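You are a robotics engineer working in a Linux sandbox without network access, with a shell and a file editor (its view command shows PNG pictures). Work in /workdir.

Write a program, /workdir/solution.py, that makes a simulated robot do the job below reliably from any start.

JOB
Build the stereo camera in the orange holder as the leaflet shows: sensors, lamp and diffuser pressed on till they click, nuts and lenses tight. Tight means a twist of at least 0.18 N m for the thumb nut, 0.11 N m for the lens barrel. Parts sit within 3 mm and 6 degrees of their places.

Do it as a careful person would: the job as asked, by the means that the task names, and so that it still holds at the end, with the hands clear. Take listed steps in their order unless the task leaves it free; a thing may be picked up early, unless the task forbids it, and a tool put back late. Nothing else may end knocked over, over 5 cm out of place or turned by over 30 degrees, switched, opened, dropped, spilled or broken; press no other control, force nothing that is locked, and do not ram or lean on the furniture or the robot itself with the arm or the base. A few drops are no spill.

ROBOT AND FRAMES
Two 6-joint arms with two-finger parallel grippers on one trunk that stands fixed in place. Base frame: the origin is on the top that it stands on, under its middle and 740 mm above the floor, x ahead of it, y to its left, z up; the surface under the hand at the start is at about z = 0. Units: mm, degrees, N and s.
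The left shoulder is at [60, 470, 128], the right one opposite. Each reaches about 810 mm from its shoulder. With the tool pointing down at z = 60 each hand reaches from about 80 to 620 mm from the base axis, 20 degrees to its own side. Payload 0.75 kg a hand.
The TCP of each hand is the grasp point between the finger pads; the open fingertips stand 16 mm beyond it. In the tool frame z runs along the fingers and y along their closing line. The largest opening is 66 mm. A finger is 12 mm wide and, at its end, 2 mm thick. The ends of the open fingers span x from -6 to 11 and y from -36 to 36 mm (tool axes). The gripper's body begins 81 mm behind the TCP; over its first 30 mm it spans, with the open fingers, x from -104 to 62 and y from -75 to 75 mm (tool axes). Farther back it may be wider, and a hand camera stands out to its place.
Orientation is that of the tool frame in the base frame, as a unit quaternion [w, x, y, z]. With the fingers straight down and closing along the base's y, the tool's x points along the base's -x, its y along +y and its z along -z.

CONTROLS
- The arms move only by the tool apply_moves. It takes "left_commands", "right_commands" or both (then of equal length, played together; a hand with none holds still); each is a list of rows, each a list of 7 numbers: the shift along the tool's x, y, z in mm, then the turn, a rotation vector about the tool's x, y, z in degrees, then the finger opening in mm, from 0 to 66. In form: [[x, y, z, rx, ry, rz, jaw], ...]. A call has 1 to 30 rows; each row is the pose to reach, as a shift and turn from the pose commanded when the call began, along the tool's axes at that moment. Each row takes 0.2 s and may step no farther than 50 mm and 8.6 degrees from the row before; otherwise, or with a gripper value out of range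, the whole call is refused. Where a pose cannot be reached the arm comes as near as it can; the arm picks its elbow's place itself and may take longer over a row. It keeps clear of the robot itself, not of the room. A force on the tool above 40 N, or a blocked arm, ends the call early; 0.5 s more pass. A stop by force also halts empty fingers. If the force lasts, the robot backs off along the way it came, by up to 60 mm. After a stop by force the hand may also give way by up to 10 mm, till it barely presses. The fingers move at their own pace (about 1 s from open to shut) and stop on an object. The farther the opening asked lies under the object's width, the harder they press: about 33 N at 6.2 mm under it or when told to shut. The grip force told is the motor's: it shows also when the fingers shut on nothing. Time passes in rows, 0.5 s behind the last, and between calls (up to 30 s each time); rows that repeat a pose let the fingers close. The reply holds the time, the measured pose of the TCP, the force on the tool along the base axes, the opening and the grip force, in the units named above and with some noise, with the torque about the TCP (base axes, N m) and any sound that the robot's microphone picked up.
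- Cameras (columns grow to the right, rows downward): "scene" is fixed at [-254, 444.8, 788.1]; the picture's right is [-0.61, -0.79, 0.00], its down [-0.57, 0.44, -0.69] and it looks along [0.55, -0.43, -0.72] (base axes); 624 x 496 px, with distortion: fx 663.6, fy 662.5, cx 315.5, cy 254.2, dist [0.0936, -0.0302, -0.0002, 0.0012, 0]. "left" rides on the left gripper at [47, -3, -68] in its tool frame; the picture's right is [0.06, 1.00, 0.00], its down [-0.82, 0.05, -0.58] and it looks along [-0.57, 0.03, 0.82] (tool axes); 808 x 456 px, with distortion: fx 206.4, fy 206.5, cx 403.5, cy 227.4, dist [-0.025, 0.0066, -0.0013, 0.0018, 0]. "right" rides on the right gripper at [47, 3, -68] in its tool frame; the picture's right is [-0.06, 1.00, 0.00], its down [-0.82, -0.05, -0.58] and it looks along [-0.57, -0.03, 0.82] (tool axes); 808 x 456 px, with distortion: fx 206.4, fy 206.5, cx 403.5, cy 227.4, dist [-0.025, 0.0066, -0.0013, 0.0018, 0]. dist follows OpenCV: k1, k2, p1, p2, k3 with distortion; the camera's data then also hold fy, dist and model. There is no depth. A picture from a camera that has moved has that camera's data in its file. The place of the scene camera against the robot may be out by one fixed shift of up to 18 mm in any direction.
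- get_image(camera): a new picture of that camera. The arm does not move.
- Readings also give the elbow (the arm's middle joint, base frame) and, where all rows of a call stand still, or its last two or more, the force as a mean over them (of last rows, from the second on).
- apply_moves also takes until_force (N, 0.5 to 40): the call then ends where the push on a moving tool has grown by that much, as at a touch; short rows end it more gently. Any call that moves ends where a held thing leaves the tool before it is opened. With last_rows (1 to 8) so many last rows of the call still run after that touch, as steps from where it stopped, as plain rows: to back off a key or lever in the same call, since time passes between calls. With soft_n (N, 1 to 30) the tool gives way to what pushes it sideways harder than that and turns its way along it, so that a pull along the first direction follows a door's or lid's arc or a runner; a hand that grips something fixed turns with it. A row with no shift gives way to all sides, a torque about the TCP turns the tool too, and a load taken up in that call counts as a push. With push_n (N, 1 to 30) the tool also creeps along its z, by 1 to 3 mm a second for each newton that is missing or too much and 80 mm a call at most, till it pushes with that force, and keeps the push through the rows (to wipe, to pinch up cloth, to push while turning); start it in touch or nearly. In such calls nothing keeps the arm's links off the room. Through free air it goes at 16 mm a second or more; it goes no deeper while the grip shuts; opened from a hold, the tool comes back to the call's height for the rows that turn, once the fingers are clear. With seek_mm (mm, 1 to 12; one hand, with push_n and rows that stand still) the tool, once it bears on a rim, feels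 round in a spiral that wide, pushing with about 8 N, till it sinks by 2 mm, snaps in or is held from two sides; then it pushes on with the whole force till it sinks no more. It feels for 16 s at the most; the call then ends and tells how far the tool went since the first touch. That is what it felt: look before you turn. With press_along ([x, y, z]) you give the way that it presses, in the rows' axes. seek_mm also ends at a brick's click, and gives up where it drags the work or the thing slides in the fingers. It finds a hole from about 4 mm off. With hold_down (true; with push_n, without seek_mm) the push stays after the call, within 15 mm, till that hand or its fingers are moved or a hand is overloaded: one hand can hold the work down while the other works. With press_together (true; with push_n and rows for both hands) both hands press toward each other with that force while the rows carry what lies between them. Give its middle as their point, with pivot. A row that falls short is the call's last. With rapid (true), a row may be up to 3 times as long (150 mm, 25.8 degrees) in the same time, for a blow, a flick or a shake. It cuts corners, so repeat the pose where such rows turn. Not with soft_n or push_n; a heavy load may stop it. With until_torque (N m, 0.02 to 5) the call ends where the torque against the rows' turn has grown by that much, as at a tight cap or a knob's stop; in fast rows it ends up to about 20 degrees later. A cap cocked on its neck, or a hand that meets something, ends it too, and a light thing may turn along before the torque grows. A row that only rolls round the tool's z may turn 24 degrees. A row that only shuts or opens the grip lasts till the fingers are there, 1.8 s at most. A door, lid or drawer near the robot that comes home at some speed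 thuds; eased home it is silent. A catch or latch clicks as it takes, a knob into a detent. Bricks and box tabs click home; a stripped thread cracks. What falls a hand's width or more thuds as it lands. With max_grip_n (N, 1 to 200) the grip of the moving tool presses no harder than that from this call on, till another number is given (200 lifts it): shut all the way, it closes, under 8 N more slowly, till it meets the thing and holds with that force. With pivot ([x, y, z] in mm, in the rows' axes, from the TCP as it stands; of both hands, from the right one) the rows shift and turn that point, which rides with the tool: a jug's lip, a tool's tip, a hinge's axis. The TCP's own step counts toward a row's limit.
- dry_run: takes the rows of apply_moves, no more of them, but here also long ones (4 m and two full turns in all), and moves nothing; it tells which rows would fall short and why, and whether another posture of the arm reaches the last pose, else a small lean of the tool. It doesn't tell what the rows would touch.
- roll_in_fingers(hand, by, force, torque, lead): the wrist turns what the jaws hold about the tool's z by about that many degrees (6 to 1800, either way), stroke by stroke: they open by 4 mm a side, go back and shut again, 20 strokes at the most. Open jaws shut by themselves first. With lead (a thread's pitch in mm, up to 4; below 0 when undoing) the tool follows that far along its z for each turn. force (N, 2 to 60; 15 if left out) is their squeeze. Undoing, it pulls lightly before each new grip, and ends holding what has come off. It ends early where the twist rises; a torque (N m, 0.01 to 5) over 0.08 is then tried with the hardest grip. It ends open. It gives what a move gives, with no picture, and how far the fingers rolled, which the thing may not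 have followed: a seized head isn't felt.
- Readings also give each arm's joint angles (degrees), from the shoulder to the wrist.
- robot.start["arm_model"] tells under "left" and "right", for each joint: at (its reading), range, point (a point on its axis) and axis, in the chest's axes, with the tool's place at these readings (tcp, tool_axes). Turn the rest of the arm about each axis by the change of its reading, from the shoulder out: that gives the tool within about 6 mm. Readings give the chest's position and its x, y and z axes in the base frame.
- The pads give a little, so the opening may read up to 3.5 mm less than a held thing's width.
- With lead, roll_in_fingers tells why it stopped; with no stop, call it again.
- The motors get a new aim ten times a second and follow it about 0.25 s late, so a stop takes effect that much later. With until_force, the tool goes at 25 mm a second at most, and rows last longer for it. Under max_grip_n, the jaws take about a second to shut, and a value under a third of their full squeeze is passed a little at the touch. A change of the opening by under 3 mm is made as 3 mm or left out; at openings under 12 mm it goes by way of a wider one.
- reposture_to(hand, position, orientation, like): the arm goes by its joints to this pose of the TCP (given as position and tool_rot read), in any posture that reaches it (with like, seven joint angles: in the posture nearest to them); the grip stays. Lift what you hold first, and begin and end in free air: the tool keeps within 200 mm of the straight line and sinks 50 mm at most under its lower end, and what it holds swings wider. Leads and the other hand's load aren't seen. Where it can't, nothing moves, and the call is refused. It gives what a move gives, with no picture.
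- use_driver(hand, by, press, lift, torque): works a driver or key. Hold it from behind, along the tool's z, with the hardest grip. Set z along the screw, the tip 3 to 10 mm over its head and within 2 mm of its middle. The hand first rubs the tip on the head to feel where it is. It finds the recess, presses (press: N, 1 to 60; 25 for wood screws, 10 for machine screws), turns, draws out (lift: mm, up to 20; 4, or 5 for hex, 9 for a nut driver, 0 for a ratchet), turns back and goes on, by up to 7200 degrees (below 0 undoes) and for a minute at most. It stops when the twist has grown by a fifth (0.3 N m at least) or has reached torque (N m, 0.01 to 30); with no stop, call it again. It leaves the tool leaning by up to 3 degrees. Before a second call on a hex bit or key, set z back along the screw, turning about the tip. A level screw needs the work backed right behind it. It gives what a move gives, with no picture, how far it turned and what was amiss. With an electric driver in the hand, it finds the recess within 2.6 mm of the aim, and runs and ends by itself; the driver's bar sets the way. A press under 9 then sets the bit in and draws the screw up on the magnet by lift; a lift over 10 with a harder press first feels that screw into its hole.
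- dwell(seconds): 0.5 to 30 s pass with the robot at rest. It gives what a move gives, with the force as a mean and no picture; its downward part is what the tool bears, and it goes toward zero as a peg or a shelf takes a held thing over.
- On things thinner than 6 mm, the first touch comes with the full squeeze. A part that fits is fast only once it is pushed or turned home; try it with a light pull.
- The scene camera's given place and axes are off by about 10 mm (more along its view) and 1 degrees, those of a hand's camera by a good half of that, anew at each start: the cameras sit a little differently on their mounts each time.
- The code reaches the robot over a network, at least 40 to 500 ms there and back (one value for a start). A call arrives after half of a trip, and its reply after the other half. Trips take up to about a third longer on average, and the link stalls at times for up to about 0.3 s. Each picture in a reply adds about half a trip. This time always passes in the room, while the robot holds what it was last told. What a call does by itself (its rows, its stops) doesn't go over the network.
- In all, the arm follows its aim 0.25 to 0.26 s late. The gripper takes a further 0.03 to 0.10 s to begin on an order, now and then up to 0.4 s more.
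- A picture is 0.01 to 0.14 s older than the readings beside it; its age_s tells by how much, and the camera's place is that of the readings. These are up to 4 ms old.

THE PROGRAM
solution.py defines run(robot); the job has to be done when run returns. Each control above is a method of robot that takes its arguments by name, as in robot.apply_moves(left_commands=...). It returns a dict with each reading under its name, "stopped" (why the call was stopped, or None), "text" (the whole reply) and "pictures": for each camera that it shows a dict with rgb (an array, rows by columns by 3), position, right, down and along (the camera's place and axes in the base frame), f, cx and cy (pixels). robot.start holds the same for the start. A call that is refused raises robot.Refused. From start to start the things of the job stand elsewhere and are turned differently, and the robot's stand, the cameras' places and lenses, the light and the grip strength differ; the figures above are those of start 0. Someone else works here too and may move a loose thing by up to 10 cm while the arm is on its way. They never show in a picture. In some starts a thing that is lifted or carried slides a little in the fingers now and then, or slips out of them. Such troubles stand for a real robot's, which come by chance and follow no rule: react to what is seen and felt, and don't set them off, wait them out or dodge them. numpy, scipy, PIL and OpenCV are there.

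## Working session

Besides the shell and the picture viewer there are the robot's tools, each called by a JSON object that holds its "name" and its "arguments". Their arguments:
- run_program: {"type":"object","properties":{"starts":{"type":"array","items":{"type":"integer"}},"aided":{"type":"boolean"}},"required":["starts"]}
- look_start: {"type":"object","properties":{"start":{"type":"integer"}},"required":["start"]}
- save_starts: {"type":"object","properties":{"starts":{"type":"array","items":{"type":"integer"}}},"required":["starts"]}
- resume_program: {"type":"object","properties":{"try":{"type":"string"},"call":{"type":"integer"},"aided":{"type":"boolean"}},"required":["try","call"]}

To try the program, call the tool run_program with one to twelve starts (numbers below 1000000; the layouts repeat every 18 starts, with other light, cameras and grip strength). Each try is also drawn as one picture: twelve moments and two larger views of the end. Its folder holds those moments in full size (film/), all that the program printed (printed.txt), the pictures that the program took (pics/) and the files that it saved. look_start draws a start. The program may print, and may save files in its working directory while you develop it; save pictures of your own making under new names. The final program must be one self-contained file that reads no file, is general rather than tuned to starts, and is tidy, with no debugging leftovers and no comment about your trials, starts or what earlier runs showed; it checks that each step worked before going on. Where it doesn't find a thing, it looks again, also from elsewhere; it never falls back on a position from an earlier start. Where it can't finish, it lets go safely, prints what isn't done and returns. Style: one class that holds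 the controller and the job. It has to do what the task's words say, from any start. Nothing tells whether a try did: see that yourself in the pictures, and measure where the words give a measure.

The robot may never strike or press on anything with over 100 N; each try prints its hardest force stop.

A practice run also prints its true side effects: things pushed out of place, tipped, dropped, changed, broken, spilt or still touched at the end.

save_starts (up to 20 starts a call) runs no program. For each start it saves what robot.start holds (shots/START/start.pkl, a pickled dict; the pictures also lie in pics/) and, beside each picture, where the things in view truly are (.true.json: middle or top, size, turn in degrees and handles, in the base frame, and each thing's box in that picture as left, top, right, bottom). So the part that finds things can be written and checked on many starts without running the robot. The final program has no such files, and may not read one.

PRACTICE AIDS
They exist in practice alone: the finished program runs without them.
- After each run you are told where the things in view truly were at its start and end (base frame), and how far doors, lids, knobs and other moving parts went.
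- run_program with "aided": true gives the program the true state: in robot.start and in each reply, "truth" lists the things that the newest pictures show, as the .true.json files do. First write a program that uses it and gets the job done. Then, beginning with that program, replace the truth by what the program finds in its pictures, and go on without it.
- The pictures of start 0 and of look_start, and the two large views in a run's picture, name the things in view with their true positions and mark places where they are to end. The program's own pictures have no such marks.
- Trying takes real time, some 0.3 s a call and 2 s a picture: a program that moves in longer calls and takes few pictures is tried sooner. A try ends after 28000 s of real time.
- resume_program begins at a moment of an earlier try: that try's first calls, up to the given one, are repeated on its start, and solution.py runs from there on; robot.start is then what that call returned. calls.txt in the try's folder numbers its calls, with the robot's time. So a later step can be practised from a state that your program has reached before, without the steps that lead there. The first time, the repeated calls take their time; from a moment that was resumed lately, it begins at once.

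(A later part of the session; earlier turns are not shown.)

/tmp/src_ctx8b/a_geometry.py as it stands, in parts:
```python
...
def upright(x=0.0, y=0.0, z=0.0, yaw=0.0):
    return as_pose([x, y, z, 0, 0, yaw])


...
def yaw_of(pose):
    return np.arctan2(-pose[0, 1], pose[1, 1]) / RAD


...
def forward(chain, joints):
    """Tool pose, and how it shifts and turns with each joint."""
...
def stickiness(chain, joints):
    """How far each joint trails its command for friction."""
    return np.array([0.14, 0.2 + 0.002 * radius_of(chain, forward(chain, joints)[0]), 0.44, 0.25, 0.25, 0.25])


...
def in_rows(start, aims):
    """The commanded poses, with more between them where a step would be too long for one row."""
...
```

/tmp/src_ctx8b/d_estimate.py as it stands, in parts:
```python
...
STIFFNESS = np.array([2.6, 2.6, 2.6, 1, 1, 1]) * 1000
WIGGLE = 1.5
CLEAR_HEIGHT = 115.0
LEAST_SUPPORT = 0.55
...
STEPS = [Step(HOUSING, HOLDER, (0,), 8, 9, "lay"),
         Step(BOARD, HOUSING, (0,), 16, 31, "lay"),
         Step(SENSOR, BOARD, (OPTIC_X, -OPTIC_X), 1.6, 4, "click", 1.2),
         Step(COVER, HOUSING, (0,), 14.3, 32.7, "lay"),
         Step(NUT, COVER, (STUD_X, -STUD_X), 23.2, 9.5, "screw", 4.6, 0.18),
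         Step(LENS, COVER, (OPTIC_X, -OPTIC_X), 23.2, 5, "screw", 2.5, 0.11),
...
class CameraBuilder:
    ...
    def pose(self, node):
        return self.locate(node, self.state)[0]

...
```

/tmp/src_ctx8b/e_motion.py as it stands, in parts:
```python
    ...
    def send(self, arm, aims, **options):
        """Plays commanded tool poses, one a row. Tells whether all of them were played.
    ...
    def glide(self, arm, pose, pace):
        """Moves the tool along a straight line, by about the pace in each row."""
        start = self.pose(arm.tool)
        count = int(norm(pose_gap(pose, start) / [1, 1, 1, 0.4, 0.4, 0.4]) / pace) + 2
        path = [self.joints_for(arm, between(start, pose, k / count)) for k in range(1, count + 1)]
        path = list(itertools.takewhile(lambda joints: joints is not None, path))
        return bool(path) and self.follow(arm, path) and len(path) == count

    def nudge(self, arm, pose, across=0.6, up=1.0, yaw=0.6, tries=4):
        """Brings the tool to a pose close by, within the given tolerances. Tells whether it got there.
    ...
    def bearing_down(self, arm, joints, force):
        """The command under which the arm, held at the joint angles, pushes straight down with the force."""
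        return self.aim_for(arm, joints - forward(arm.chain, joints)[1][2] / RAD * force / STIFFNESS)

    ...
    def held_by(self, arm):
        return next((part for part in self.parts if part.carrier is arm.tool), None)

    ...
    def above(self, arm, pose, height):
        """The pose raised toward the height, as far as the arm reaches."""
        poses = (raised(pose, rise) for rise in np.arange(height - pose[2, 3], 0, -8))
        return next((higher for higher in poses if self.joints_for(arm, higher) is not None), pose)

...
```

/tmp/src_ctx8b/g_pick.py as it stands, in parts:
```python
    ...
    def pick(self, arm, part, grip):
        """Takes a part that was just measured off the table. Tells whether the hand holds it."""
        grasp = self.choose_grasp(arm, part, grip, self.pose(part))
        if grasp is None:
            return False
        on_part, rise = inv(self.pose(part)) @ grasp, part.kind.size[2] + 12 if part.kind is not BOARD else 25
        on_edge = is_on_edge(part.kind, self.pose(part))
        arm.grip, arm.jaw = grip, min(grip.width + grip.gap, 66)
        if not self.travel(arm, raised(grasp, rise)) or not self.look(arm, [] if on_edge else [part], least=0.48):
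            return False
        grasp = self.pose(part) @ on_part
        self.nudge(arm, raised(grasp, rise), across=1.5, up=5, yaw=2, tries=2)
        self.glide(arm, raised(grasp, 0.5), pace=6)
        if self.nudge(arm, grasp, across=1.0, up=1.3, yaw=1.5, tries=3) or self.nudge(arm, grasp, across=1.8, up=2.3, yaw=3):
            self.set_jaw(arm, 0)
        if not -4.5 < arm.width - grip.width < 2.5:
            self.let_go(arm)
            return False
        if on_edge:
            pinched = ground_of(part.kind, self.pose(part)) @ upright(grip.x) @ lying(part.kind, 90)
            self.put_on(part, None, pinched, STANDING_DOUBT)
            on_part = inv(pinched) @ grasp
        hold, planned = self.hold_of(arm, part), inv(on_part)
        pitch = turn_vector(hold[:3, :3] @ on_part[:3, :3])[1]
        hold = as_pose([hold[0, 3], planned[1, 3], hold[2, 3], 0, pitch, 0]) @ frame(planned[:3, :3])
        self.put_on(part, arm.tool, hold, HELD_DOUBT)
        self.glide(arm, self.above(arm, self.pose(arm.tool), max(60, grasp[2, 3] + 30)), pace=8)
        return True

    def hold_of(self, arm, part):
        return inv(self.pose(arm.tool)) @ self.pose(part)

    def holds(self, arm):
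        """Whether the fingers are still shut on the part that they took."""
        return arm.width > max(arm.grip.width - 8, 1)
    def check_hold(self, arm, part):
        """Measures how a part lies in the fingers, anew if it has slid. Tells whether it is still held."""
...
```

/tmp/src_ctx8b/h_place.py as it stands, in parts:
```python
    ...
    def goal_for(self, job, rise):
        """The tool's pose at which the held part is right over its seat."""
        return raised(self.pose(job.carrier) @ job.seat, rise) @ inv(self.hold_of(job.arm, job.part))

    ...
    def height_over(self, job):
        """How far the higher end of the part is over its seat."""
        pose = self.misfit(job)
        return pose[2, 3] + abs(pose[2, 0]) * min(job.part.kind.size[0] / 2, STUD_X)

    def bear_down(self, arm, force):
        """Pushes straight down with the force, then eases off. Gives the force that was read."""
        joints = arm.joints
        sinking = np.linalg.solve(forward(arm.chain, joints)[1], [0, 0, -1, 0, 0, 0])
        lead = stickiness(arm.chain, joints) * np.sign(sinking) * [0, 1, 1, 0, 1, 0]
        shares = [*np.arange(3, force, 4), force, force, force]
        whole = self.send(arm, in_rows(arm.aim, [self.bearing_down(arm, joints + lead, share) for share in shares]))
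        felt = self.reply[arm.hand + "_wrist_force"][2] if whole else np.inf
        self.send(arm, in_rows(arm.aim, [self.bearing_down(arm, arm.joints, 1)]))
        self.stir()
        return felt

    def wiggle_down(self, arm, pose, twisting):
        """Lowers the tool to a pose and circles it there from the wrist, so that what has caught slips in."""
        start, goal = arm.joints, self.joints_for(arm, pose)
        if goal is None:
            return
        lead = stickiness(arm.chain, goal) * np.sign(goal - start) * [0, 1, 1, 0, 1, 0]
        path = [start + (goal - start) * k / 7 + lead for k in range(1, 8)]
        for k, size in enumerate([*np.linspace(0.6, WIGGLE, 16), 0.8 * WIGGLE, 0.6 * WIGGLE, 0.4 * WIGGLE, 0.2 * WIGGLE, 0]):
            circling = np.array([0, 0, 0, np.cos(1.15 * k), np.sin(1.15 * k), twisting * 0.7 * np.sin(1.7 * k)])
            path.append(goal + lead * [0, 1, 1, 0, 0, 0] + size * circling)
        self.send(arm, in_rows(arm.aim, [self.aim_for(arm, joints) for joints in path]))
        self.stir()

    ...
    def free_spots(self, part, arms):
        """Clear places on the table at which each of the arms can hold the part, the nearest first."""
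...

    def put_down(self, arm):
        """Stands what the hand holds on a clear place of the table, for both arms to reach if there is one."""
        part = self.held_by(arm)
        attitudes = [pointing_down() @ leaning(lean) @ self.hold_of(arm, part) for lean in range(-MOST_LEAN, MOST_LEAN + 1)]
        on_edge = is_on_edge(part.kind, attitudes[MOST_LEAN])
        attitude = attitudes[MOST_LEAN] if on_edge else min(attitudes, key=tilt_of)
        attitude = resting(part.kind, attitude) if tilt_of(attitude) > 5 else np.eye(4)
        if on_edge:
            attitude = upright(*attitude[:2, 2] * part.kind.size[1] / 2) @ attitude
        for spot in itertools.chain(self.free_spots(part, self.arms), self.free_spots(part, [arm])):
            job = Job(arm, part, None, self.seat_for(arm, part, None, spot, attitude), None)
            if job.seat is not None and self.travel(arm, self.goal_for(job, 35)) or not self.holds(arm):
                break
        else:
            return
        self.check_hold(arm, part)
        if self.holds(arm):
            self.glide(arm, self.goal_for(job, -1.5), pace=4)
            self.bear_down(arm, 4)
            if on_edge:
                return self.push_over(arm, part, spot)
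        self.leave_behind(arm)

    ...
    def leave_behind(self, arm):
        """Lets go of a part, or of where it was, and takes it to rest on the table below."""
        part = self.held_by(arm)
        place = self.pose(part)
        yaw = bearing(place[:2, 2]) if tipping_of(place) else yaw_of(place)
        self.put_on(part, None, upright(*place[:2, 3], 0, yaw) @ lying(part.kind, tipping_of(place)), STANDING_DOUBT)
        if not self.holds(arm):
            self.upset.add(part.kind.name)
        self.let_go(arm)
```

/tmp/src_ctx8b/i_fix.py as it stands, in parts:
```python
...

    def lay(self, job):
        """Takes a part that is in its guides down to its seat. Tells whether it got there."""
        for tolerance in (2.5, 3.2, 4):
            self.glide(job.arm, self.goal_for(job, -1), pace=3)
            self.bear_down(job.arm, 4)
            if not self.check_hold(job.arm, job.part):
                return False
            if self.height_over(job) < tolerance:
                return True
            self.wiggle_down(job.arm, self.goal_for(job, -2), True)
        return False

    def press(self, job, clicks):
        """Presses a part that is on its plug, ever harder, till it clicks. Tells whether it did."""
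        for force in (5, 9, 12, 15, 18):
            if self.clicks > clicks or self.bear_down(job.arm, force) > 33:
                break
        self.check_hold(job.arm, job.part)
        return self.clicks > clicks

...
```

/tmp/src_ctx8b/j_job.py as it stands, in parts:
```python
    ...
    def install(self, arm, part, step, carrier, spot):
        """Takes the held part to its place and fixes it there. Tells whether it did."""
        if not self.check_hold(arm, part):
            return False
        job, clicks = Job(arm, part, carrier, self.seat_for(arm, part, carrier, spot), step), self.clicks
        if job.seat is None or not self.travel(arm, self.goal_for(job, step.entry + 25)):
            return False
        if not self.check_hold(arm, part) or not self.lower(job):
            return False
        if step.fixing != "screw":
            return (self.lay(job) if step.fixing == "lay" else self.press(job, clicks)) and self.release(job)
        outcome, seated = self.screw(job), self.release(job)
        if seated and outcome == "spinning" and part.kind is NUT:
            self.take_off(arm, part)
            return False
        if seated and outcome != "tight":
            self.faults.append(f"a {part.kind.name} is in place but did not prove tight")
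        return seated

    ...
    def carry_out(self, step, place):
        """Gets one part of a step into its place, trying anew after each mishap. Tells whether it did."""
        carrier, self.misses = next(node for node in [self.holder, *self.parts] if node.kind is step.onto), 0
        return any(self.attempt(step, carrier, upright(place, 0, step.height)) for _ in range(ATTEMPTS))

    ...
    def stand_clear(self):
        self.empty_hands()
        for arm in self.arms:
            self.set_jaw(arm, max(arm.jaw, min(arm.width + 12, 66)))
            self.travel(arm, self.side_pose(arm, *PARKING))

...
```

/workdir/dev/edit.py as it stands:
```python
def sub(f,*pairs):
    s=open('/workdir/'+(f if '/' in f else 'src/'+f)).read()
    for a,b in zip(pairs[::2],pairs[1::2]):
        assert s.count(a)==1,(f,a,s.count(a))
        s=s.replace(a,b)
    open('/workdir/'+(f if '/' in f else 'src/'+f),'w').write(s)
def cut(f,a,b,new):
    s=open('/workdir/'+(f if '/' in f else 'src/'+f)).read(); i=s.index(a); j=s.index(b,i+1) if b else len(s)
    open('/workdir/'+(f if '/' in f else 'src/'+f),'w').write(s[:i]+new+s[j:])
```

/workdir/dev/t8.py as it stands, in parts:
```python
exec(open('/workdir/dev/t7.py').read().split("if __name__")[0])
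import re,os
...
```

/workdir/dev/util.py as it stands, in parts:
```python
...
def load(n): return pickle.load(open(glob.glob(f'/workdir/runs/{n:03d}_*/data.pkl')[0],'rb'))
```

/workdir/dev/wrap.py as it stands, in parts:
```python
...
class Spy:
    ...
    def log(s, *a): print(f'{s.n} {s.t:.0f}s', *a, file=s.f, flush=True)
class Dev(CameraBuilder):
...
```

```bash
cd /workdir; grep -n -B4 -A8 "left the tool" runs/038_start77/log.txt | cut -c1-200; ls runs/038_start77 | head -30 | tr '\n' ' '; cat src/c_vision.py
```

```text
36-40 84s pick l housing [ -3.2   0.   20.3   0.1  -0.  180. ] grip54/1 -> True F[-1.  3. -3.] w53.5 g31.5
37-41 84s   fit l 0.68 d [ 0.   0.  -0.1  0.  -0.   0. ] hold:1.00 hous:0.62
38-41 84s   fit l 0.77 d [ 0. -0.  0. -0. -0.  0.] hold:1.00 hous:0.72
39-41 84s   SLID True [-0.3  0.2  2.7  0.7 -0.2  0.1] w 53.5
40:42 88s    * apply_moves stopped in row 10 (left hand): the held thing left the tool; the commanded pose is now the measured one {}
41-42 88s travel l [292.  28.  65.] gap [  2.5   0.5 -48.8  -0.4  -0.2   0.3] -> False 
42-42 88s install l housing [  -3.     0.5   23.     0.2   -1.1 -179.9] holder [292.9  30.7   0.    0.   -0.   90.2] [0. 0. 8.] gap [-289.8  -27.1 -105.8 -127.3 -127.2   -1.3] -> False F[-1.  3. -0.] 
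43-44 92s leave_behind l -> None F[ 0. -1. -0.] w65.5 g0.1
44-46 95s travel l [290.  -5. 170.] gap [-0.4  1.   1.1  0.   0.1 -0. ] -> True 
45-47 95s   fit l 0.58 d [ 0.5 -0.1 -0.  -0.1 -0.1  0. ] hold:0.99 hous:0.32
46-48 98s travel l [290. 110. 210.] gap [-0.3 -1.4  0.2  0.1  0.2  0. ] -> True 
47-49 98s   fit l 0.59 d [-0.  -0.   0.1 -0.  -0.1  0. ] hold:0.98 hous:0.27
48-49 98s inspect l housing None -> False 
14.pkl calls.txt film film.png fit0000.pkl fit0008.pkl fit0010.pkl fit0017.pkl fit0019.pkl fit0021.pkl fit0027.pkl fit0034.pkl fit0036.pkl fit0041.pkl fit0047.pkl fit0049.pkl fit0053.pkl fit0055.pkl fit0065.pkl fit0067.pkl fit0073.pkl fit0075.pkl fit0090.pkl fit0092.pkl fit0106.pkl fit0108.pkl fit0147.pkl fit0149.pkl fit0155.pkl fit0165.pkl # Notes (dev only)


# ---------------------------------------------------------------------------------------- pictures

TABLE_COLOUR = np.array([130, 170, 168], np.float32)
MAP_LEVEL, MAP_HALF = 6.0, 400

View = namedtuple("View", "rgb focal centre distortion covered")
Chart = namedtuple("Chart", "corner eye seen rgb classes")
Sighting = namedtuple("Sighting", "score seen pose")


def camera_pose(picture):
    axes = np.column_stack([picture["right"], picture["down"], picture["along"]])
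    return frame(nearest_rotation(axes), picture["position"])


def colour_gains(picture):
    """Gains that undo a camera's brightness and colour cast, judged by the table."""
    hue, saturation, value = cv2.split(cv2.cvtColor(picture["rgb"].astype(np.float32) / 255, cv2.COLOR_RGB2HSV))
    table = (hue > 145) & (hue < 202) & (saturation > 0.13) & (saturation < 0.45) & (value > 0.25)
    if table.sum() < 2000:
        return np.ones(3, np.float32)
    return TABLE_COLOUR / np.median(picture["rgb"][table], axis=0).astype(np.float32)


def make_view(picture, gains, mount, width):
    rgb = cv2.GaussianBlur(picture["rgb"].astype(np.float32) * gains, (0, 0), 0.6)
    focal = np.array([picture["f"], picture.get("fy", picture["f"])])
    centre = np.array([picture["cx"], picture["cy"]])
    covered = np.zeros(rgb.shape[:2], np.uint8)
    for side in ENDS:
        finger = mapped(inv(mount), (FINGER_HULL + [0, width / 2, 0]) * [1, side, 1])
        pixels = finger[:, :2] / np.maximum(finger[:, 2:], 3) * focal + centre
        cv2.fillConvexPoly(covered, cv2.convexHull(pixels.round().astype(np.int32)), 1)
    covered[[0, -1]] = covered[:, [0, -1]] = 1
    return View(rgb, focal, centre, np.array(picture.get("dist", np.zeros(5)), float),
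                cv2.dilate(covered, np.ones((7, 7), np.uint8)))


def project(view, points):
    x, y = np.moveaxis(np.clip(points[..., :2] / np.maximum(points[..., 2:], 1e-3), -3, 3), -1, 0)
    k1, k2, p1, p2, k3 = view.distortion
    square = x * x + y * y
    swell = 1 + square * (k1 + square * (k2 + square * k3))
    return np.stack([x * swell + 2 * p1 * x * y + p2 * (square + 2 * x * x),
                     y * swell + 2 * p2 * x * y + p1 * (square + 2 * y * y)], -1) * view.focal + view.centre


def sample(image, pixels, method=cv2.INTER_CUBIC):
    return cv2.remap(image, pixels.astype(np.float32), None, method, borderMode=cv2.BORDER_REPLICATE)


def in_sight(view, pixels):
    columns, rows = np.moveaxis(np.clip(pixels.round(), 0, np.array(view.covered.shape[::-1]) - 1).astype(int), -1, 0)
    return view.covered[rows, columns] == 0


def edge_slopes(view, points, normals):
    """Pixels that an outline goes outward for each millimetre that a point moves in the camera's frame."""
    return normals / norm(normals[:, :2], axis=1, keepdims=True) * view.focal[0] / points[:, 2:]


def find_edges(view, points, normals, colours, reach):
    """Searches across an outline for the edge that shows it; gives its distance in pixels and its contrast."""
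    across = normals[:, :2] / norm(normals[:, :2], axis=1, keepdims=True)
    span = np.ceil(np.max(reach)) + 1.5
    steps = np.arange(-span, span + 0.1, 0.5)
    lines = sample(view.rgb, project(view, points)[:, None] + across[:, None] * steps[:, None])
    lines = np.dstack([lines, -150 * np.ptp(lines, axis=2) / (np.abs(lines).max(2) + 20)])
    falls = lines[:, :-2] - lines[:, 2:]
    falls = np.where(colours.any(1)[:, None], (falls * colours[:, None]).sum(2), norm(falls[..., :3], axis=2) / 1.7)
    before, at, after, steps = falls[:, :-2], falls[:, 1:-1], falls[:, 2:], steps[2:-2]
    off = np.abs(steps) / np.reshape(reach, (-1, 1))
    merit = np.where((at >= before) & (at > after) & (off <= 1.1), at, 0) * np.exp(-0.7 * off ** 2)
    best = np.arange(len(points)), merit.argmax(1)
    bend = np.minimum(before[best] - 2 * at[best] + after[best], -1e-6)
    distance = steps[best[1]] + np.clip(0.25 * (before[best] - after[best]) / bend, -0.5, 0.5)
    return distance, np.where(merit[best] > 0, at[best], 0)


def edge_rates(points, slopes):
    """Pixels that an outline moves for each shift and turn about the frame's origin."""
    return np.hstack([slopes, np.cross(points, slopes) * RAD])


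def trust(misfit, scale):
    return 1 / (1 + 0.5 * (misfit / scale) ** 2) ** 2 / scale ** 2


def fit_mount(views, width, given):
    """The camera's true pose on the hand, from the edges of the open fingers in views with unlike backgrounds."""
    points, normals = finger_outline(width, given)
    darkness = sum(cv2.GaussianBlur(np.clip((110 - view.rgb.max(2)) / 40, 0, 1), (0, 0), 1.5) for view in views)
    shifts = np.mgrid[-18:18.1:1.5, -18:18.1:1.5, -27:27.1:3].reshape(3, -1).T
    pixels = project(views[0], points[None] - shifts[:, None])
    across = normals[:, :2] / norm(normals[:, :2], axis=1, keepdims=True)
    contrast = (sample(darkness, pixels - 3 * across) - sample(darkness, pixels + 3 * across)).mean(1)
    error = np.r_[shifts[contrast.argmax()], 0, 0, 0]
    firmness = np.diag(1 / np.array([8, 8, 15, 0.6, 0.6, 0.6]) ** 2)
    for reach in (10, 8, 6, 4, 3, 2, 2):
        matrix, pull = firmness.copy(), -firmness @ error
        points, normals = finger_outline(width, given @ as_pose(error))
        for view in views:
            distance, strength = find_edges(view, points, normals, np.tile(DARK, (len(points), 1)), reach)
            rates = -edge_rates(points, edge_slopes(view, points, normals))
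            weight = trust(distance, max(0.4, reach / 3)) * (strength > 10) / len(views)
            matrix += rates.T @ (rates * weight[:, None])
            pull += rates.T @ (weight * distance)
        error += np.linalg.solve(matrix, pull)
    return given @ as_pose(error)


def colour_classes(rgb):
    hue, saturation, value = cv2.split(cv2.cvtColor(np.maximum(rgb, 0) / 255, cv2.COLOR_RGB2HSV))

    def band(low, high, least):
        return ((hue - low) % 360 < high - low) & (saturation > least) & (value > 0.16)

    table = band(152, 198, 0.13) & (saturation < 0.5) & (value > 0.22)
    grey = ~table & (saturation < 0.17)
    yellow = band(34, 75, 0.22)
    return dict(table=table, red=band(-20, 13, 0.35), orange=band(13, 34, 0.35), yellow=yellow,
                gleaming=yellow | (grey | band(20, 90, 0.1)) & (value > 0.78),
                green=band(75, 150, 0.16), blue=band(203, 240, 0.35) & (value > 0.25),
                dark=~table & (value < 0.4) | (grey | band(200, 260, 0.1)) & (value < 0.62),
                grey=grey & (value > 0.15), pale=grey & (value > 0.42), white=grey & (value > 0.62))


def chart_of(view, camera):
    """The view's colours laid out on the table, with one cell for each millimetre."""
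    eye = camera[:3, 3]
    half = int(min(MAP_HALF, 1.5 * eye[2]))
    offsets = np.mgrid[-half:half + 1, -half:half + 1].T.astype(np.float32)
    points = np.dstack([offsets, np.full(offsets.shape[:2], MAP_LEVEL - eye[2])]) @ camera[:3, :3]
    pixels = project(view, points)
    seen = in_sight(view, pixels) & (points[..., 2] > 20) & (norm(offsets, axis=2) < half)
    rgb = sample(view.rgb, pixels, cv2.INTER_LINEAR)
    return Chart(eye[:2] - half, eye, seen, rgb, {hue: cells & seen for hue, cells in colour_classes(rgb).items()})


def on_chart(chart, points):
    rays = points - chart.eye
    return chart.eye[:2] + rays[:, :2] * (MAP_LEVEL - chart.eye[2]) / rays[:, 2:] - chart.corner


def shadow(chart, kind, pose):
    """Outline of a thing's main body on a chart."""
    body = visible_solids(kind, pose)[:2 if kind is LENS or kind is HOUSING and not tipping_of(pose) else 1]
    corners = np.vstack([ends for piece in body for ends in (piece.starts, piece.ends)])
    return cv2.convexHull(on_chart(chart, mapped(pose, corners)).astype(np.float32))[:, 0]


def centroid(polygon):
    moments = cv2.moments(polygon)
    return np.array([moments["m10"], moments["m01"]]) / moments["m00"]


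def mark_agrees(chart, kind, pose, body):
    """Whether the end that a part turns to the camera looks as it should beside the colour of its body."""
    marked, colour, least = MARKS[kind.name]
    eye = mapped(inv(pose), chart.eye)
    end = np.sign(eye[2])
    middle = on_chart(chart, mapped(pose, np.array([[0, 0, kind.size[2] * (end > 0)]])))[0]
    contrast = np.median((cv2.getRectSubPix(chart.rgb, (4, 4), tuple(middle)) - body) @ colour[:3])
    return abs(eye[2]) < 0.4 * norm(eye) or (contrast > least) == (end == marked)


def match(chart, kind, pose, patch, marked):
    """How well a thing at the pose, with the table around it, explains a patch of its colour."""
    corners = shadow(chart, kind, pose).round().astype(np.int32)
    both = np.vstack([corners, patch])
    low, high = np.maximum(both.min(0) - 10, 0), both.max(0) + 11
    window = np.s_[low[1]:high[1], low[0]:high[0]]
    seen = chart.seen[window]
    expected, shown = (cv2.fillPoly(np.zeros(seen.shape, np.uint8), [polygon - low], 1) for polygon in (corners, patch))
    around = (cv2.dilate(expected, np.ones((17, 17))) > cv2.dilate(expected, np.ones((7, 7)))) & seen
    overlap = (expected & shown & seen).sum() / max(((expected | shown) & seen).sum(), 1)
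    clear = chart.classes["table"][window][around].sum() / max(around.sum(), 1)
    share = min((expected & seen).sum() / cv2.contourArea(corners), 1)
    score = overlap * min(0.25 + clear, 1) * min(share / (0.6 if is_long(kind) else 0.9), 1)
    if marked and not mark_agrees(chart, kind, pose, np.median(chart.rgb[window][shown > 0], axis=0)):
        score *= 0.7
    return Sighting(score * (0.93 if tipping_of(pose) else 1), share, pose)


def is_bare(chart, kind, pose):
    """Whether the chart shows nothing but table where a thing should stand."""
    corners = shadow(chart, kind, pose).round().astype(np.int32)
    expected = cv2.fillPoly(np.zeros(chart.seen.shape, np.uint8), [corners], 1) > 0
    return (expected & chart.classes["table"]).sum() > 0.8 * cv2.contourArea(corners)


def patches(chart, kind):
    """Convex outlines of the patches that have a thing's colour and roughly its size."""
    for hue, least in itertools.product(kind.hues, (11, 5) if kind is HOUSING else (3,)):
        cells = cv2.morphologyEx(chart.classes[hue].astype(np.uint8), cv2.MORPH_CLOSE, np.ones((3, 3)))
        cells = cv2.morphologyEx(cells, cv2.MORPH_OPEN, np.ones((least, least)))
        for contour in cv2.findContours(cells, cv2.RETR_LIST, cv2.CHAIN_APPROX_SIMPLE)[0]:
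            patch = cv2.convexHull(contour)[:, 0]
            if (0.15 if is_long(kind) else 0.3) < cv2.contourArea(patch) / np.prod(kind.size[:2]) < 3:
                yield patch


def sightings(chart, kind, upset=False):
    """Poses in which the chart shows a thing of this kind on the table, the best first.

    The thing is taken to stand, unless it may have been upset.
    """
    tilts, found = TIPPINGS.get(kind.name, ()) if upset else (), []
    marked = kind.name in MARKS and (upset or "yellow" in kind.hues)
    yaws = (90, 270) if is_long(kind) else range(0, 360, 30 if kind.period else 15)
    for patch in patches(chart, kind):
        middle, sides, angle = cv2.minAreaRect(patch)
        middle = np.array(middle) if is_long(kind) else centroid(patch)
        start = upright(*(middle + chart.corner), 0, angle + 90 * (sides[1] > sides[0]))
        poses = [start, *(start @ upright(yaw=yaw) @ lying(kind, tilt) for tilt in tilts for yaw in (yaws if tilt < 180 else [0]))]
        for pose in poses + poses:
            pose[:2, 3] += middle - centroid(shadow(chart, kind, pose))
        slack = max(kind.size[0] - max(sides), 0) / 2
        poses += [pose @ upright(slack * end) for pose in poses for end in ENDS if is_long(kind)]
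        found += [match(chart, kind, pose, patch, marked) for pose in poses]
    return sorted((sighting for sighting in found if sighting.score > 0.5), key=lambda sighting: -sighting.score)


def table_bounds(charts):
    """Least and greatest x and y of the table, as far as the charts show it."""
    inner = [cv2.erode(chart.classes["table"].astype(np.uint8), np.ones((21, 21))) for chart in charts]
    spots = np.vstack([[0, 0], *(np.argwhere(cells.T) + chart.corner for cells, chart in zip(inner, charts))])
    return spots.min(0) - 10, spots.max(0) + 10


def find_leaflet(charts):
    """Pose of the leaflet's lower edge, with y toward its back: a pale strip that ends on the table."""
    step, corner = 4.0, np.array([200.0, -600.0])
    grid = np.mgrid[:170, :300].T * step + corner
    pale, table = (sum(cv2.remap(chart.classes[hue].astype(np.float32), (grid - chart.corner).astype(np.float32),
                                 None, cv2.INTER_NEAREST) for chart in charts) for hue in ("pale", "table"))
    paleness = ((pale - table) / (pale + table + 0.2)).astype(np.float32)
    best = (0.0, None)
    for yaw in range(-135, -44, 2):
        x, y = np.moveaxis((np.mgrid[-64:65, -64:65].T * step) @ turn([0, 0, yaw])[:2, :2], -1, 0)
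        beyond, line = np.abs(x) - LEAFLET.size[0] / 2, (y > 1) & (y < 13)
        zones = [(line & (beyond < 0), 1), (line & (beyond < 0) & (beyond > -25), 1),
                 ((y < -1) & (y > -16) & (beyond < 0), -1), (line & (beyond > 4) & (beyond < 35), -1)]
        merit = np.prod([0.5 + 0.5 * sign * cv2.filter2D(paleness, -1, (zone / zone.sum()).astype(np.float32),
                                                         borderType=cv2.BORDER_CONSTANT) for zone, sign in zones], 0)
        spot = np.unravel_index(merit.argmax(), merit.shape)
        if merit[spot] > best[0]:
            best = merit[spot], upright(*grid[spot], 0, yaw)
    return Sighting(best[0], 1.0, best[1])
```

```bash
cd /workdir; sed -n 86,135p src/b_shapes.py; cat dev/show.py; cat dev/marks.txt; ls dev; tail -3 runs/038_start77/calls.txt; python3 - <<'E'
import pickle
r=pickle.load(open('/workdir/runs/038_start77/fit0047.pkl','rb')); print([t for t in r['truth'] if 'housing' in t['name']])
import cv2; cv2.imwrite('/workdir/v/a.png',r['rgb'][:,150:650,::-1])
E
```

```text
# Sharp edges of a finger, with y counted from its pad: start, end, and the way along y that leads off it.
FINGER_EDGES = [((8.97, 2.38, 13.5), (16.37, 19.15, -24.0), 1),
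                ((6.5, -0.14, 15.92), (0.51, -0.14, 15.98), -1),
                ((-2.48, 0.14, 13.28), (-24.35, 6.28, -46.56), -1)]
FINGER_HULL = np.array([[8.5, -0.2, 16], [8.5, 1.3, 16], [-1.5, -0.2, 16], [16.5, 19.5, -24], [17, 1, -30],
                        [22, 30, -36], [22, 34, -55], [-26, 6.8, -52], [-30, 8, -66], [-30, 40, -66],
                        [10, 40, -66]])
# A finger's cross-sections: z, least and greatest x, thickness.
FINGER_SECTIONS = [(16, -2, 9, 2), (4, -6, 11, 7), (-9, -11, 14, 13), (-22, -16, 17, 19), (-34, -20, 20, 26), (-50, -26, 22, 33),
                   (-66, -30, 22, 40)]
TIP = 16.0
PAD_X = 3.0

# The robot's mast and the feet of its arms.
FIXTURES = [rod(62, 0, 900), *[rod(108, 0, 60, x=60, y=470 * a) for a in ENDS]]


# The tilts at which a part comes to lie when it falls over.
TIPPINGS = dict(housing=(90, 127), sensor=(90, 180), cover=(90,), nut=(90,), lens=(90, 180), lamp=(90,),
                diffuser=(90, 117, 180))

# What there is to see of a part that has fallen over. The housing mirrors the table, but for its upper wall.
LYING_SOLIDS = dict(
    housing=[block(187, 0.4, 0, 14, SILVER, y=26.8), block(187, 53.6, 0, 12, y=-0.2),
             *[rod(2.1, 17, 45, ANY, STUD_X * a) for a in ENDS]],
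    nut=[*NUT.solids, rod(12.25, -0.05, 11.85, (0, 0, -1, 0)), disc(2.8, -0.1, (-0.7, -0.3, 0, 0))],
    lens=[*LENS.solids, disc(12.3, 8.1, ANY), disc(12.3, 10, ANY), disc(8.6, -0.05, DARK)],
    diffuser=[*DIFFUSER.solids, disc(5.6, -0.05, DARK)])

# The end of a part (1 the top, -1 the underside, 0 neither) whose middle stands out from the rest, in
# what colour, and by how much at least.
MARKS = dict(sensor=(1, unlike(RED), 35), lens=(1, BLUE, 7), lamp=(1, (0, 0, 1, 0), 20), nut=(0, (0, 0, 1, 0), 20),
             diffuser=(-1, DARK, 15))


def is_long(kind):
    return kind.size[0] > kind.size[1]


def resting(kind, attitude):
    """The pose, turned like the attitude, in which a part touches the table with its middle over the origin."""
    pose = frame(attitude[:3, :3]) @ upright(z=-kind.size[2] / 2)
    return raised(pose, -min(mapped(pose, piece.starts)[:, 2].min() for piece in kind.solids))


def lying(kind, tilt):
    """The pose in which a part rests with its top leaning toward x by the tilt. A long one lies on its long side."""
    return resting(kind, leaning(tilt) @ upright(yaw=90 * (is_long(kind) and tilt > 0)))

import sys,pickle,glob,cv2,numpy as np
from util import mont
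# show.py run x0,y0,w,h zoom cols n1 n2 ...
d=glob.glob(f'/workdir/runs/{sys.argv[1]}*')[0]; x,y,w,h=map(int,sys.argv[2].split(',')); z=float(sys.argv[3]); ims=[]; L=[]
for n in sys.argv[5:]:
    dd=d
    if ':' in n: dd=glob.glob(f'/workdir/runs/{n.split(":")[0]}*')[0]; n=n.split(':')[1]
    r=pickle.load(open(f'{dd}/fit{int(n.rstrip("r")):04d}.pkl','rb')); im=cv2.resize(r['rgb'][y:y+h,x:x+w],None,fx=z,fy=z,interpolation=cv2.INTER_CUBIC)
    if r['dots'] and not n.endswith('r'):
        for u,g in zip(*r['dots']): cv2.circle(im,tuple(np.round((u-[x,y])*z+(z-1)/2).astype(int)),1,(0,255,0) if g else (255,0,255),-1)
    ims.append(im); L.append(n)
mont(ims,int(sys.argv[4]),'/workdir/v/a.png',labels=L)
99 047_start99/14.pkl
n 1
G.pkl
base0.py
bp.py
brief.sh
cat.sh
chk1.py
chk2.py
dyn1.py
dyn2.py
edit.py
exp1.py
exp10.py
exp11.py
exp2.py
exp20.py
exp21.py
exp22.py
exp23.py
exp24.py
exp25.py
exp26.py
exp27.py
exp28.py
exp29.py
exp3.py
exp4.py
exp5.py
exp6.py
exp7.py
exp8.py
exp9.py
expbase.py
feet.py
final_truth.py
fing.pkl
fing.py
fing2.py
full.py
geo.pkl
geo1.py
geo2.py
geo3.py
hyst.py
kin0.py
kin1.py
laystats.py
lib.py
lowstats.py
marks.txt
mont.py
mv1.py
mv2.py
mv3.py
mv4.py
mv5.py
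mv6.py
pickstats.py
poorfits.py
prof.py
replay.py
seatbias.py
selffit.py
shape0.py
shape2.py
shapefit.py
show.py
slips.py
snaps.py
t1.py
t2.py
t3.py
t4.py
t5.py
t6.py
t7.py
t8.py
t9.py
t_ba.py
t_det.py
t_det2.py
t_fit.py
t_fit2.py
t_hold.py
t_hous.py
t_hous2.py
t_hous3.py
t_hous4.py
t_nut.py
t_reach.py
util.py
vis0.py
wrap.py
183 376.0 s apply_moves
184 376.9 s apply_moves
185 380.8 s apply_moves
[{'name': 'camera housing', 'centre': [182.0, 18.0, 16.0], 'size': [190.0, 54.0, 47.0], 'yaw': -90.0, 'tilt': 127, 'foot_top_z': [-20.0, 51.0]}]
```

View /workdir/v/a.png

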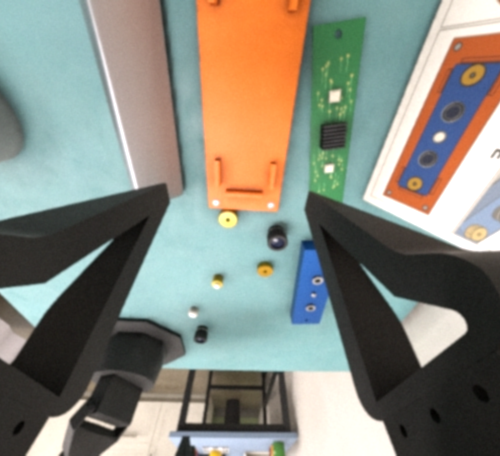

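```bash
cd /workdir; sed -n 136,199p src/b_shapes.py; cat dev/exp29.py; cat dev/exp25.py; cat dev/util.py
```

```text
def ground_of(kind, pose):
    """The frame on the table in which a part at the pose is lying."""
    return pose @ inv(lying(kind, tipping_of(pose)))


def tipping_of(pose):
    """The tilt of a part that has fallen over, and 0 for one that stands."""
    return tilt_of(pose) if tilt_of(pose) > 45 else 0.0


def is_on_edge(kind, pose):
    return is_long(kind) and tipping_of(pose) > 0


def visible_solids(kind, pose):
    return LYING_SOLIDS.get(kind.name, kind.solids) if tipping_of(pose) else kind.solids


def hand_points(opening):
    """Points spread over the outside of the fingers and the gripper's body, in the tool's frame."""
    fingers = [[x, side * (opening / 2 + y), z] for z, back, front, thickness in FINGER_SECTIONS
               for x in (back, front) for y in (1, thickness) for side in ENDS]
    face = [[x, y, -81] for x in np.linspace(-104, 62, 9) for y in np.linspace(-75, 75, 8)]
    camera = [[x, y, -55] for x in (50, 70) for y in (-20, 0, 20)]
    return np.array(fingers + face + camera + [[x, y, -125] for x, y, _ in face if x in (-104, 62) or abs(y) == 75])


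def outline(piece, pose):
    """Points on a solid's outline and the outward normals there, for its pose in the camera's frame."""
    eye = inv(pose)[:, 3]
    front = piece.sides @ eye > 0
    rim = front[:, 0] != front[:, 1]
    starts, spans = piece.starts[rim], (piece.ends - piece.starts)[rim]
    normals = np.cross(spans, starts - eye[:3])
    normals *= np.sign(((starts - piece.middle) * normals).sum(1))[:, None]
    counts = np.clip(norm(spans, axis=1) // 2.5, 1, 40).astype(int)
    edge = np.repeat(np.arange(len(counts)), counts)
    share = (np.arange(len(edge)) - (np.cumsum(counts) - counts)[edge] + 0.5) / counts[edge]
    return mapped(pose, starts[edge] + spans[edge] * share[:, None]), normals[edge] @ pose[:3, :3].T


def hidden_by(piece, pose, points):
    """Which of the points, given in the camera's frame, lie in or behind the solid."""
    middle = mapped(pose, piece.middle)
    near = norm(np.cross(points, middle), axis=1) < piece.reach * norm(points, axis=1)
    normals = piece.planes[:, :3] @ pose[:3, :3].T
    room = normals @ pose[:3, 3] - piece.planes[:, 3] - 0.15
    rate = points[near] @ normals.T + 1e-12
    enter = np.where(rate < 0, room / rate, 0).max(1)
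    leave = np.where(rate > 0, room / rate, 1).min(1)
    near[near] = np.maximum(enter, 0) < np.minimum(leave, 1)
    return near


def finger_outline(width, mount):
    """Points on the fingers' edges and the outward normals there, in the camera's frame."""
    points, normals = [], []
    for (start, end, outward), side in itertools.product(FINGER_EDGES, ENDS):
        line = (np.linspace(start, end, 14) + [0, width / 2, 0]) * [1, side, 1]
        normal = np.cross(line[-1] - line[0], line[0] - mount[:3, 3])
        points.append(line)
        normals.append(np.tile(normal * np.sign(normal[1] * outward * side), (len(line), 1)))
    return mapped(inv(mount), np.vstack(points)), np.vstack(normals) @ mount[:3, :3]
def run(robot):
    import traceback
    start = os.getcwd().split('start')[-1]
    mark = [l.split()[0] for l in open(f'/workdir/runs/038_start{start}/log.txt') if 'MARK high diff' in l][-1]
    c = Dev(robot, f'038_start{start}/{mark}.pkl')
    try:
        part, lamp = c.parts[-1], c.parts[-2]; arm = c.hand_of(part); arm.jaw = 31; c.regain_aim(arm)
        job = c.job = Job(arm, part, lamp, upright(z=16), STEPS[-1]); c.attach(part, lamp, job.seat, RELEASED_DOUBT)
        def report(): c.stir(); c.look(arm); c.trace('now'); c.truth('lamp')
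        report()
        for k in range(3):
            c.level(job); report()
        c.log('END')
    except Exception: c.log('CRASH', traceback.format_exc()[-1500:]); print('DEV CRASH')
class Tip(Dev):
    def put_tipped(s, arm):
        part = s.held_by(arm)
        attitude = max((pointing_down() @ leaning(lean) @ s.hold_of(arm, part) for lean in range(-MOST_LEAN, MOST_LEAN + 1)), key=tilt_of)
        attitude = resting(part.kind, attitude)
        for spot in s.free_spots(part, s.arms):
            job = Job(arm, part, None, s.seat_for(arm, part, None, spot, attitude), None)
            if job.seat is not None and s.travel(arm, s.goal_for(job, 35)) or not s.holds(arm): break
        s.check_hold(arm, part)
        s.glide(arm, s.goal_for(job, -1.5), pace=4); s.bear_down(arm, 4)
        s.leave_behind(arm); s.upset.add(part.kind.name)
    def leave_behind(s, arm):
        p = s.pose(s.held_by(arm)); s.log('PUT tilt', round(tilt_of(p)), 'tool', round(180 - tilt_of(s.pose(arm.tool))), 'at', p[:3, 3].round()); Dev.leave_behind(s, arm)
    def inspect(s, arm, part):
        r = Dev.inspect(s, arm, part)
        if r:
            p = s.pose(part); t = min([t for t in s.robot.truth if part.kind.name in t['name']], key=lambda t: norm(np.array(t['centre'][:2]) - p[:2, 3]))
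            s.log('SEEN', part.kind.name, round(tilt_of(p)), 'yaw', round(yaw_of(p)), 'true', t['tilt'], t['centre'])
        else: s.log('SEEN not', part.kind.name)
        return r
def run(robot):
    import traceback
    c = Tip(robot)
    try:
        c.survey()
        start = int(os.getcwd().split('start')[-1])
        kinds = [NUT, LENS, LAMP, DIFFUSER, SENSOR]
        for kind in (DIFFUSER, DIFFUSER):
            c.search(kind)
            part = min(c.loose(kind), key=lambda p: abs(min(radius_of(a.chain, c.pose(p)) for a in c.arms) - 380))
            def grips_for(part):
                if tipping_of(c.pose(part)) == 0: return [Grip(11 if kind is LENS else 3, GRIPS[kind.name].width, GRIPS[kind.name].yaws, (l, -l)) for l in (40, 30)]
                return [g._replace(leans=(-g.leans[0],)) for g in c.grips_to_move(part)]
            for k in range(1 + (kind in (LENS, SENSOR) and start % 2)):
                arms = sorted(c.arms, key=lambda arm: radius_of(arm.chain, c.pose(part)))
                arm = next((arm for grip in grips_for(part) for arm in arms if c.first_grip(arm, part, [grip])), arms[0])
                if c.fetch(arm, part, grips_for): c.put_tipped(arm)
            if part.base is None: continue
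            c.put_on(part, None, upright(*c.pose(part)[:2, 3]), STANDING_DOUBT); c.log('RECOVER', kind.name)
            for k in range(6):
                c.empty_hands()
                if part.base is None: c.log('LOST'); break
                if not tipping_of(c.pose(part)):
                    arm = min(c.arms, key=lambda arm: radius_of(arm.chain, c.pose(part))); c.make_room(arm); arm.jaw = 66
                    if c.inspect(arm, part) and not tipping_of(c.pose(part)): c.log('STANDS after', k); break
                if part.base is not None: c.bring_near(part)
        c.stand_clear(); c.log('END')
    except Exception: c.log('CRASH', traceback.format_exc()[-1500:]); print('DEV CRASH')
import cv2,numpy as np,pickle,glob
def mont(ims,cols,fn,scale=1.0,labels=None):
    ims=[cv2.resize(i,None,fx=scale,fy=scale,interpolation=cv2.INTER_CUBIC if scale>1 else cv2.INTER_AREA) for i in ims]
    h=max(i.shape[0] for i in ims); w=max(i.shape[1] for i in ims); rows=(len(ims)+cols-1)//cols
    M=np.zeros((rows*h,cols*w,3),np.uint8)
    for k,im in enumerate(ims):
        im=np.ascontiguousarray(im)
        cv2.putText(im,str(k if labels is None else labels[k]),(4,16),0,0.5,(255,0,255),1)
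        M[k//cols*h:k//cols*h+im.shape[0],k%cols*w:k%cols*w+im.shape[1]]=im
    cv2.imwrite(fn,M[...,::-1])
def load(n): return pickle.load(open(glob.glob(f'/workdir/runs/{n:03d}_*/data.pkl')[0],'rb'))
```

```bash
cd /workdir; cat > /tmp/e1.py <<'E'
import sys; sys.path.insert(0,'/workdir/dev')
from edit import *
sub('d_estimate.py','WIGGLE = 1.5\n','SINKING = np.array([0, 1, 1, 0, -1, 0])\nWIGGLE = 1.5\nMOST_SLIDE = 6.0\n')
sub('h_place.py','''        joints = arm.joints
        sinking = np.linalg.solve(forward(arm.chain, joints)[1], [0, 0, -1, 0, 0, 0])
        lead = stickiness(arm.chain, joints) * np.sign(sinking) * [0, 1, 1, 0, 1, 0]
        shares = [*np.arange(3, force, 4), force, force, force]
        whole = self.send(arm, in_rows(arm.aim, [self.bearing_down(arm, joints + lead, share) for share in shares]))
''','''        joints = arm.joints + stickiness(arm.chain, arm.joints) * SINKING
        shares = [*np.arange(3, force, 4), force, force, force]
        whole = self.send(arm, in_rows(arm.aim, [self.bearing_down(arm, joints, share) for share in shares]))
''','lead = stickiness(arm.chain, goal) * np.sign(goal - start) * [0, 1, 1, 0, 1, 0]','lead = stickiness(arm.chain, goal) * SINKING',
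'''    def put_down(self, arm):
        """Stands what the hand holds on a clear place of the table, for both arms to reach if there is one."""''',
'''    def put_down(self, arm, *spots):
        """Stands what the hand holds on the table: on a given spot, or else on one that both arms reach if it can."""''',
'itertools.chain(self.free_spots(part, self.arms),','itertools.chain(spots, self.free_spots(part, self.arms),')
cut('i_fix.py','    def lay(','    def press(','''    def lay(self, job):
        """Takes a part that is in its guides down to its seat, easing it where it jams. Tells whether it got there."""
        arm = job.arm
        for tolerance in (2.5, 3.2, 4):
            self.glide(arm, self.goal_for(job, -1), pace=3)
            self.bear_down(arm, 4)
            if not self.check_hold(arm, job.part):
                return False
            height = self.height_over(job)
            if height < tolerance:
                return True
            eased = self.goal_for(job, min(height + 3, job.step.entry - 2))
            self.glide(arm, eased, pace=3)
            self.nudge(arm, eased, up=2.5, tries=3)
            self.wiggle_down(arm, self.goal_for(job, max(height - 8, -2)), True)
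        return False

''')
sub('g_pick.py','''        self.glide(arm, self.above(arm, self.pose(arm.tool), max(60, grasp[2, 3] + 30)), pace=8)
        return True
''','''        self.glide(arm, self.above(arm, self.pose(arm.tool), max(60, grasp[2, 3] + 30)), pace=8)
        if not self.check_hold(arm, part):
            return False
        if self.hold_of(arm, part)[2, 3] - hold[2, 3] > MOST_SLIDE and grasp[2, 3] < 35 and not on_edge:
            self.put_down(arm, upright(*place[:2, 3], 0, yaw_of(place)))
            return False
        return True
''','''        grasp = self.pose(part) @ on_part
''','''        place = self.pose(part)
        grasp = place @ on_part
''')
sub('j_job.py','''        if not self.check_hold(arm, part):
            return False
        job, clicks''','''        job, clicks''')
E
python3 /tmp/e1.py; printf "106 050_start106/414.pkl\n102 050_start102/172.pkl\n108 050_start108/52.pkl\nn 1\n" > dev/marks.txt
cat > dev/exp30.py <<'E'
def run(robot):
    import traceback
    MARKS = {k: v for k, v in (l.split() for l in open('/workdir/dev/marks.txt'))}
    c = Dev(robot, MARKS[os.getcwd().split('start')[-1]])
    try:
        step, place = [(t, p) for t in STEPS for p in t.places][c.task]
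        carrier = next(node for node in [c.holder, *c.parts] if node.kind is step.onto)
        arm = next((a for a in c.arms if c.held_by(a)), None)
        if not (arm and c.install(arm, c.held_by(arm), step, carrier, upright(place, 0, step.height))): c.carry_out(step, place)
        c.stand_clear(); c.log('END', c.faults)
    except Exception: c.log('CRASH', traceback.format_exc()[-1500:]); print('DEV CRASH')
E
./build.sh dev/wrap.py dev/exp30.py; head -3 runs/050_start106/calls.txt
```

```text
1 1.3 s apply_moves
2 1.6 s get_image
3 3.4 s apply_moves
```

{"name": "resume_program", "arguments": {"try": "050_start106", "call": 414, "aided": true}}

```text
start 106: the program ran to its end; ended at 940 s after 47 calls; force stops 0; side effects: none; picture: runs/051_start106/film.png
truly, at the start (base frame, mm): camera housing middle [200.0, 381.0, 24.0], turned 90.0 degrees; camera board middle [210.0, 78.0, 8.0], turned -14.0 degrees; camera cover middle [393.0, -333.0, 15.0], turned 58.0 degrees; image sensor middle [521.0, 381.0, 7.0], turned -133.0 degrees; thumb nut middle [454.0, 100.0, 6.0], turned -19.0 degrees; lens barrel middle [188.0, -44.0, 14.0], turned 133.0 degrees; image sensor middle [459.0, 367.0, 7.0], turned 5.0 degrees; thumb nut middle [248.0, -303.0, 6.0], turned 93.0 degrees; lens barrel middle [468.0, -19.0, 14.0], turned 162.0 degrees; fill lamp middle [309.0, -79.0, 11.0], turned 69.0 degrees; lamp diffuser middle [473.0, -144.0, 8.0], turned 145.0 degrees; camera leaflet middle [640.0, 34.0, 133.0], turned -91.0 degrees
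truly, at the end (base frame, mm): camera housing middle [389.0, 29.0, 32.0], turned 90.0 degrees; camera board middle [389.0, 29.0, 32.0], turned 90.0 degrees; camera cover middle [390.0, 29.0, 36.0], turned 90.0 degrees; thumb nut middle [390.0, 111.0, 51.0], turned -53.0 degrees; lens barrel middle [390.0, 65.0, 59.0], turned 107.0 degrees; image sensor middle [389.0, -7.0, 33.0], turned -90.0 degrees; thumb nut middle [389.0, -53.0, 51.0], turned 69.0 degrees; lens barrel middle [390.0, -7.0, 59.0], turned 172.0 degrees; fill lamp middle [309.0, -79.0, 11.0], turned 69.0 degrees; lamp diffuser middle [473.0, -144.0, 8.0], turned 145.0 degrees
```

{"name": "resume_program", "arguments": {"try": "050_start102", "call": 172, "aided": true}}

```text
start 102: the program ran to its end; ended at 476 s after 24 calls; force stops 0; side effects: none; picture: runs/052_start102/film.png
truly, at the start (base frame, mm): camera housing middle [269.0, 44.0, 24.0], turned 96.0 degrees; camera board middle [391.0, 308.0, 8.0], turned 44.0 degrees; camera cover middle [555.0, -321.0, 15.0], turned -23.0 degrees; image sensor middle [473.0, 83.0, 7.0], turned -3.0 degrees; thumb nut middle [149.0, -57.0, 6.0], turned 167.0 degrees; lens barrel middle [461.0, -73.0, 14.0], turned -44.0 degrees; image sensor middle [161.0, 125.0, 7.0], turned -111.0 degrees; thumb nut middle [234.0, -440.0, 6.0], turned 152.0 degrees; lens barrel middle [178.0, -246.0, 14.0], turned -63.0 degrees; fill lamp middle [374.0, -326.0, 11.0], turned 55.0 degrees; lamp diffuser middle [386.0, -178.0, 8.0], turned 157.0 degrees; camera leaflet middle [612.0, 43.0, 133.0], turned -92.0 degrees
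truly, at the end (base frame, mm): camera housing middle [390.0, -21.0, 32.0], turned 90.0 degrees; camera board middle [390.0, -21.0, 32.0], turned -90.0 degrees; camera cover middle [390.0, -21.0, 37.0], turned 90.0 degrees; image sensor middle [390.0, 15.0, 33.0], turned 0.0 degrees; thumb nut middle [149.0, -57.0, 6.0], turned 167.0 degrees; lens barrel middle [461.0, -73.0, 14.0], turned -44.0 degrees; thumb nut middle [234.0, -440.0, 6.0], turned 152.0 degrees; lens barrel middle [178.0, -246.0, 14.0], turned -63.0 degrees; fill lamp middle [374.0, -326.0, 11.0], turned 55.0 degrees; lamp diffuser middle [386.0, -178.0, 8.0], turned 157.0 degrees
```

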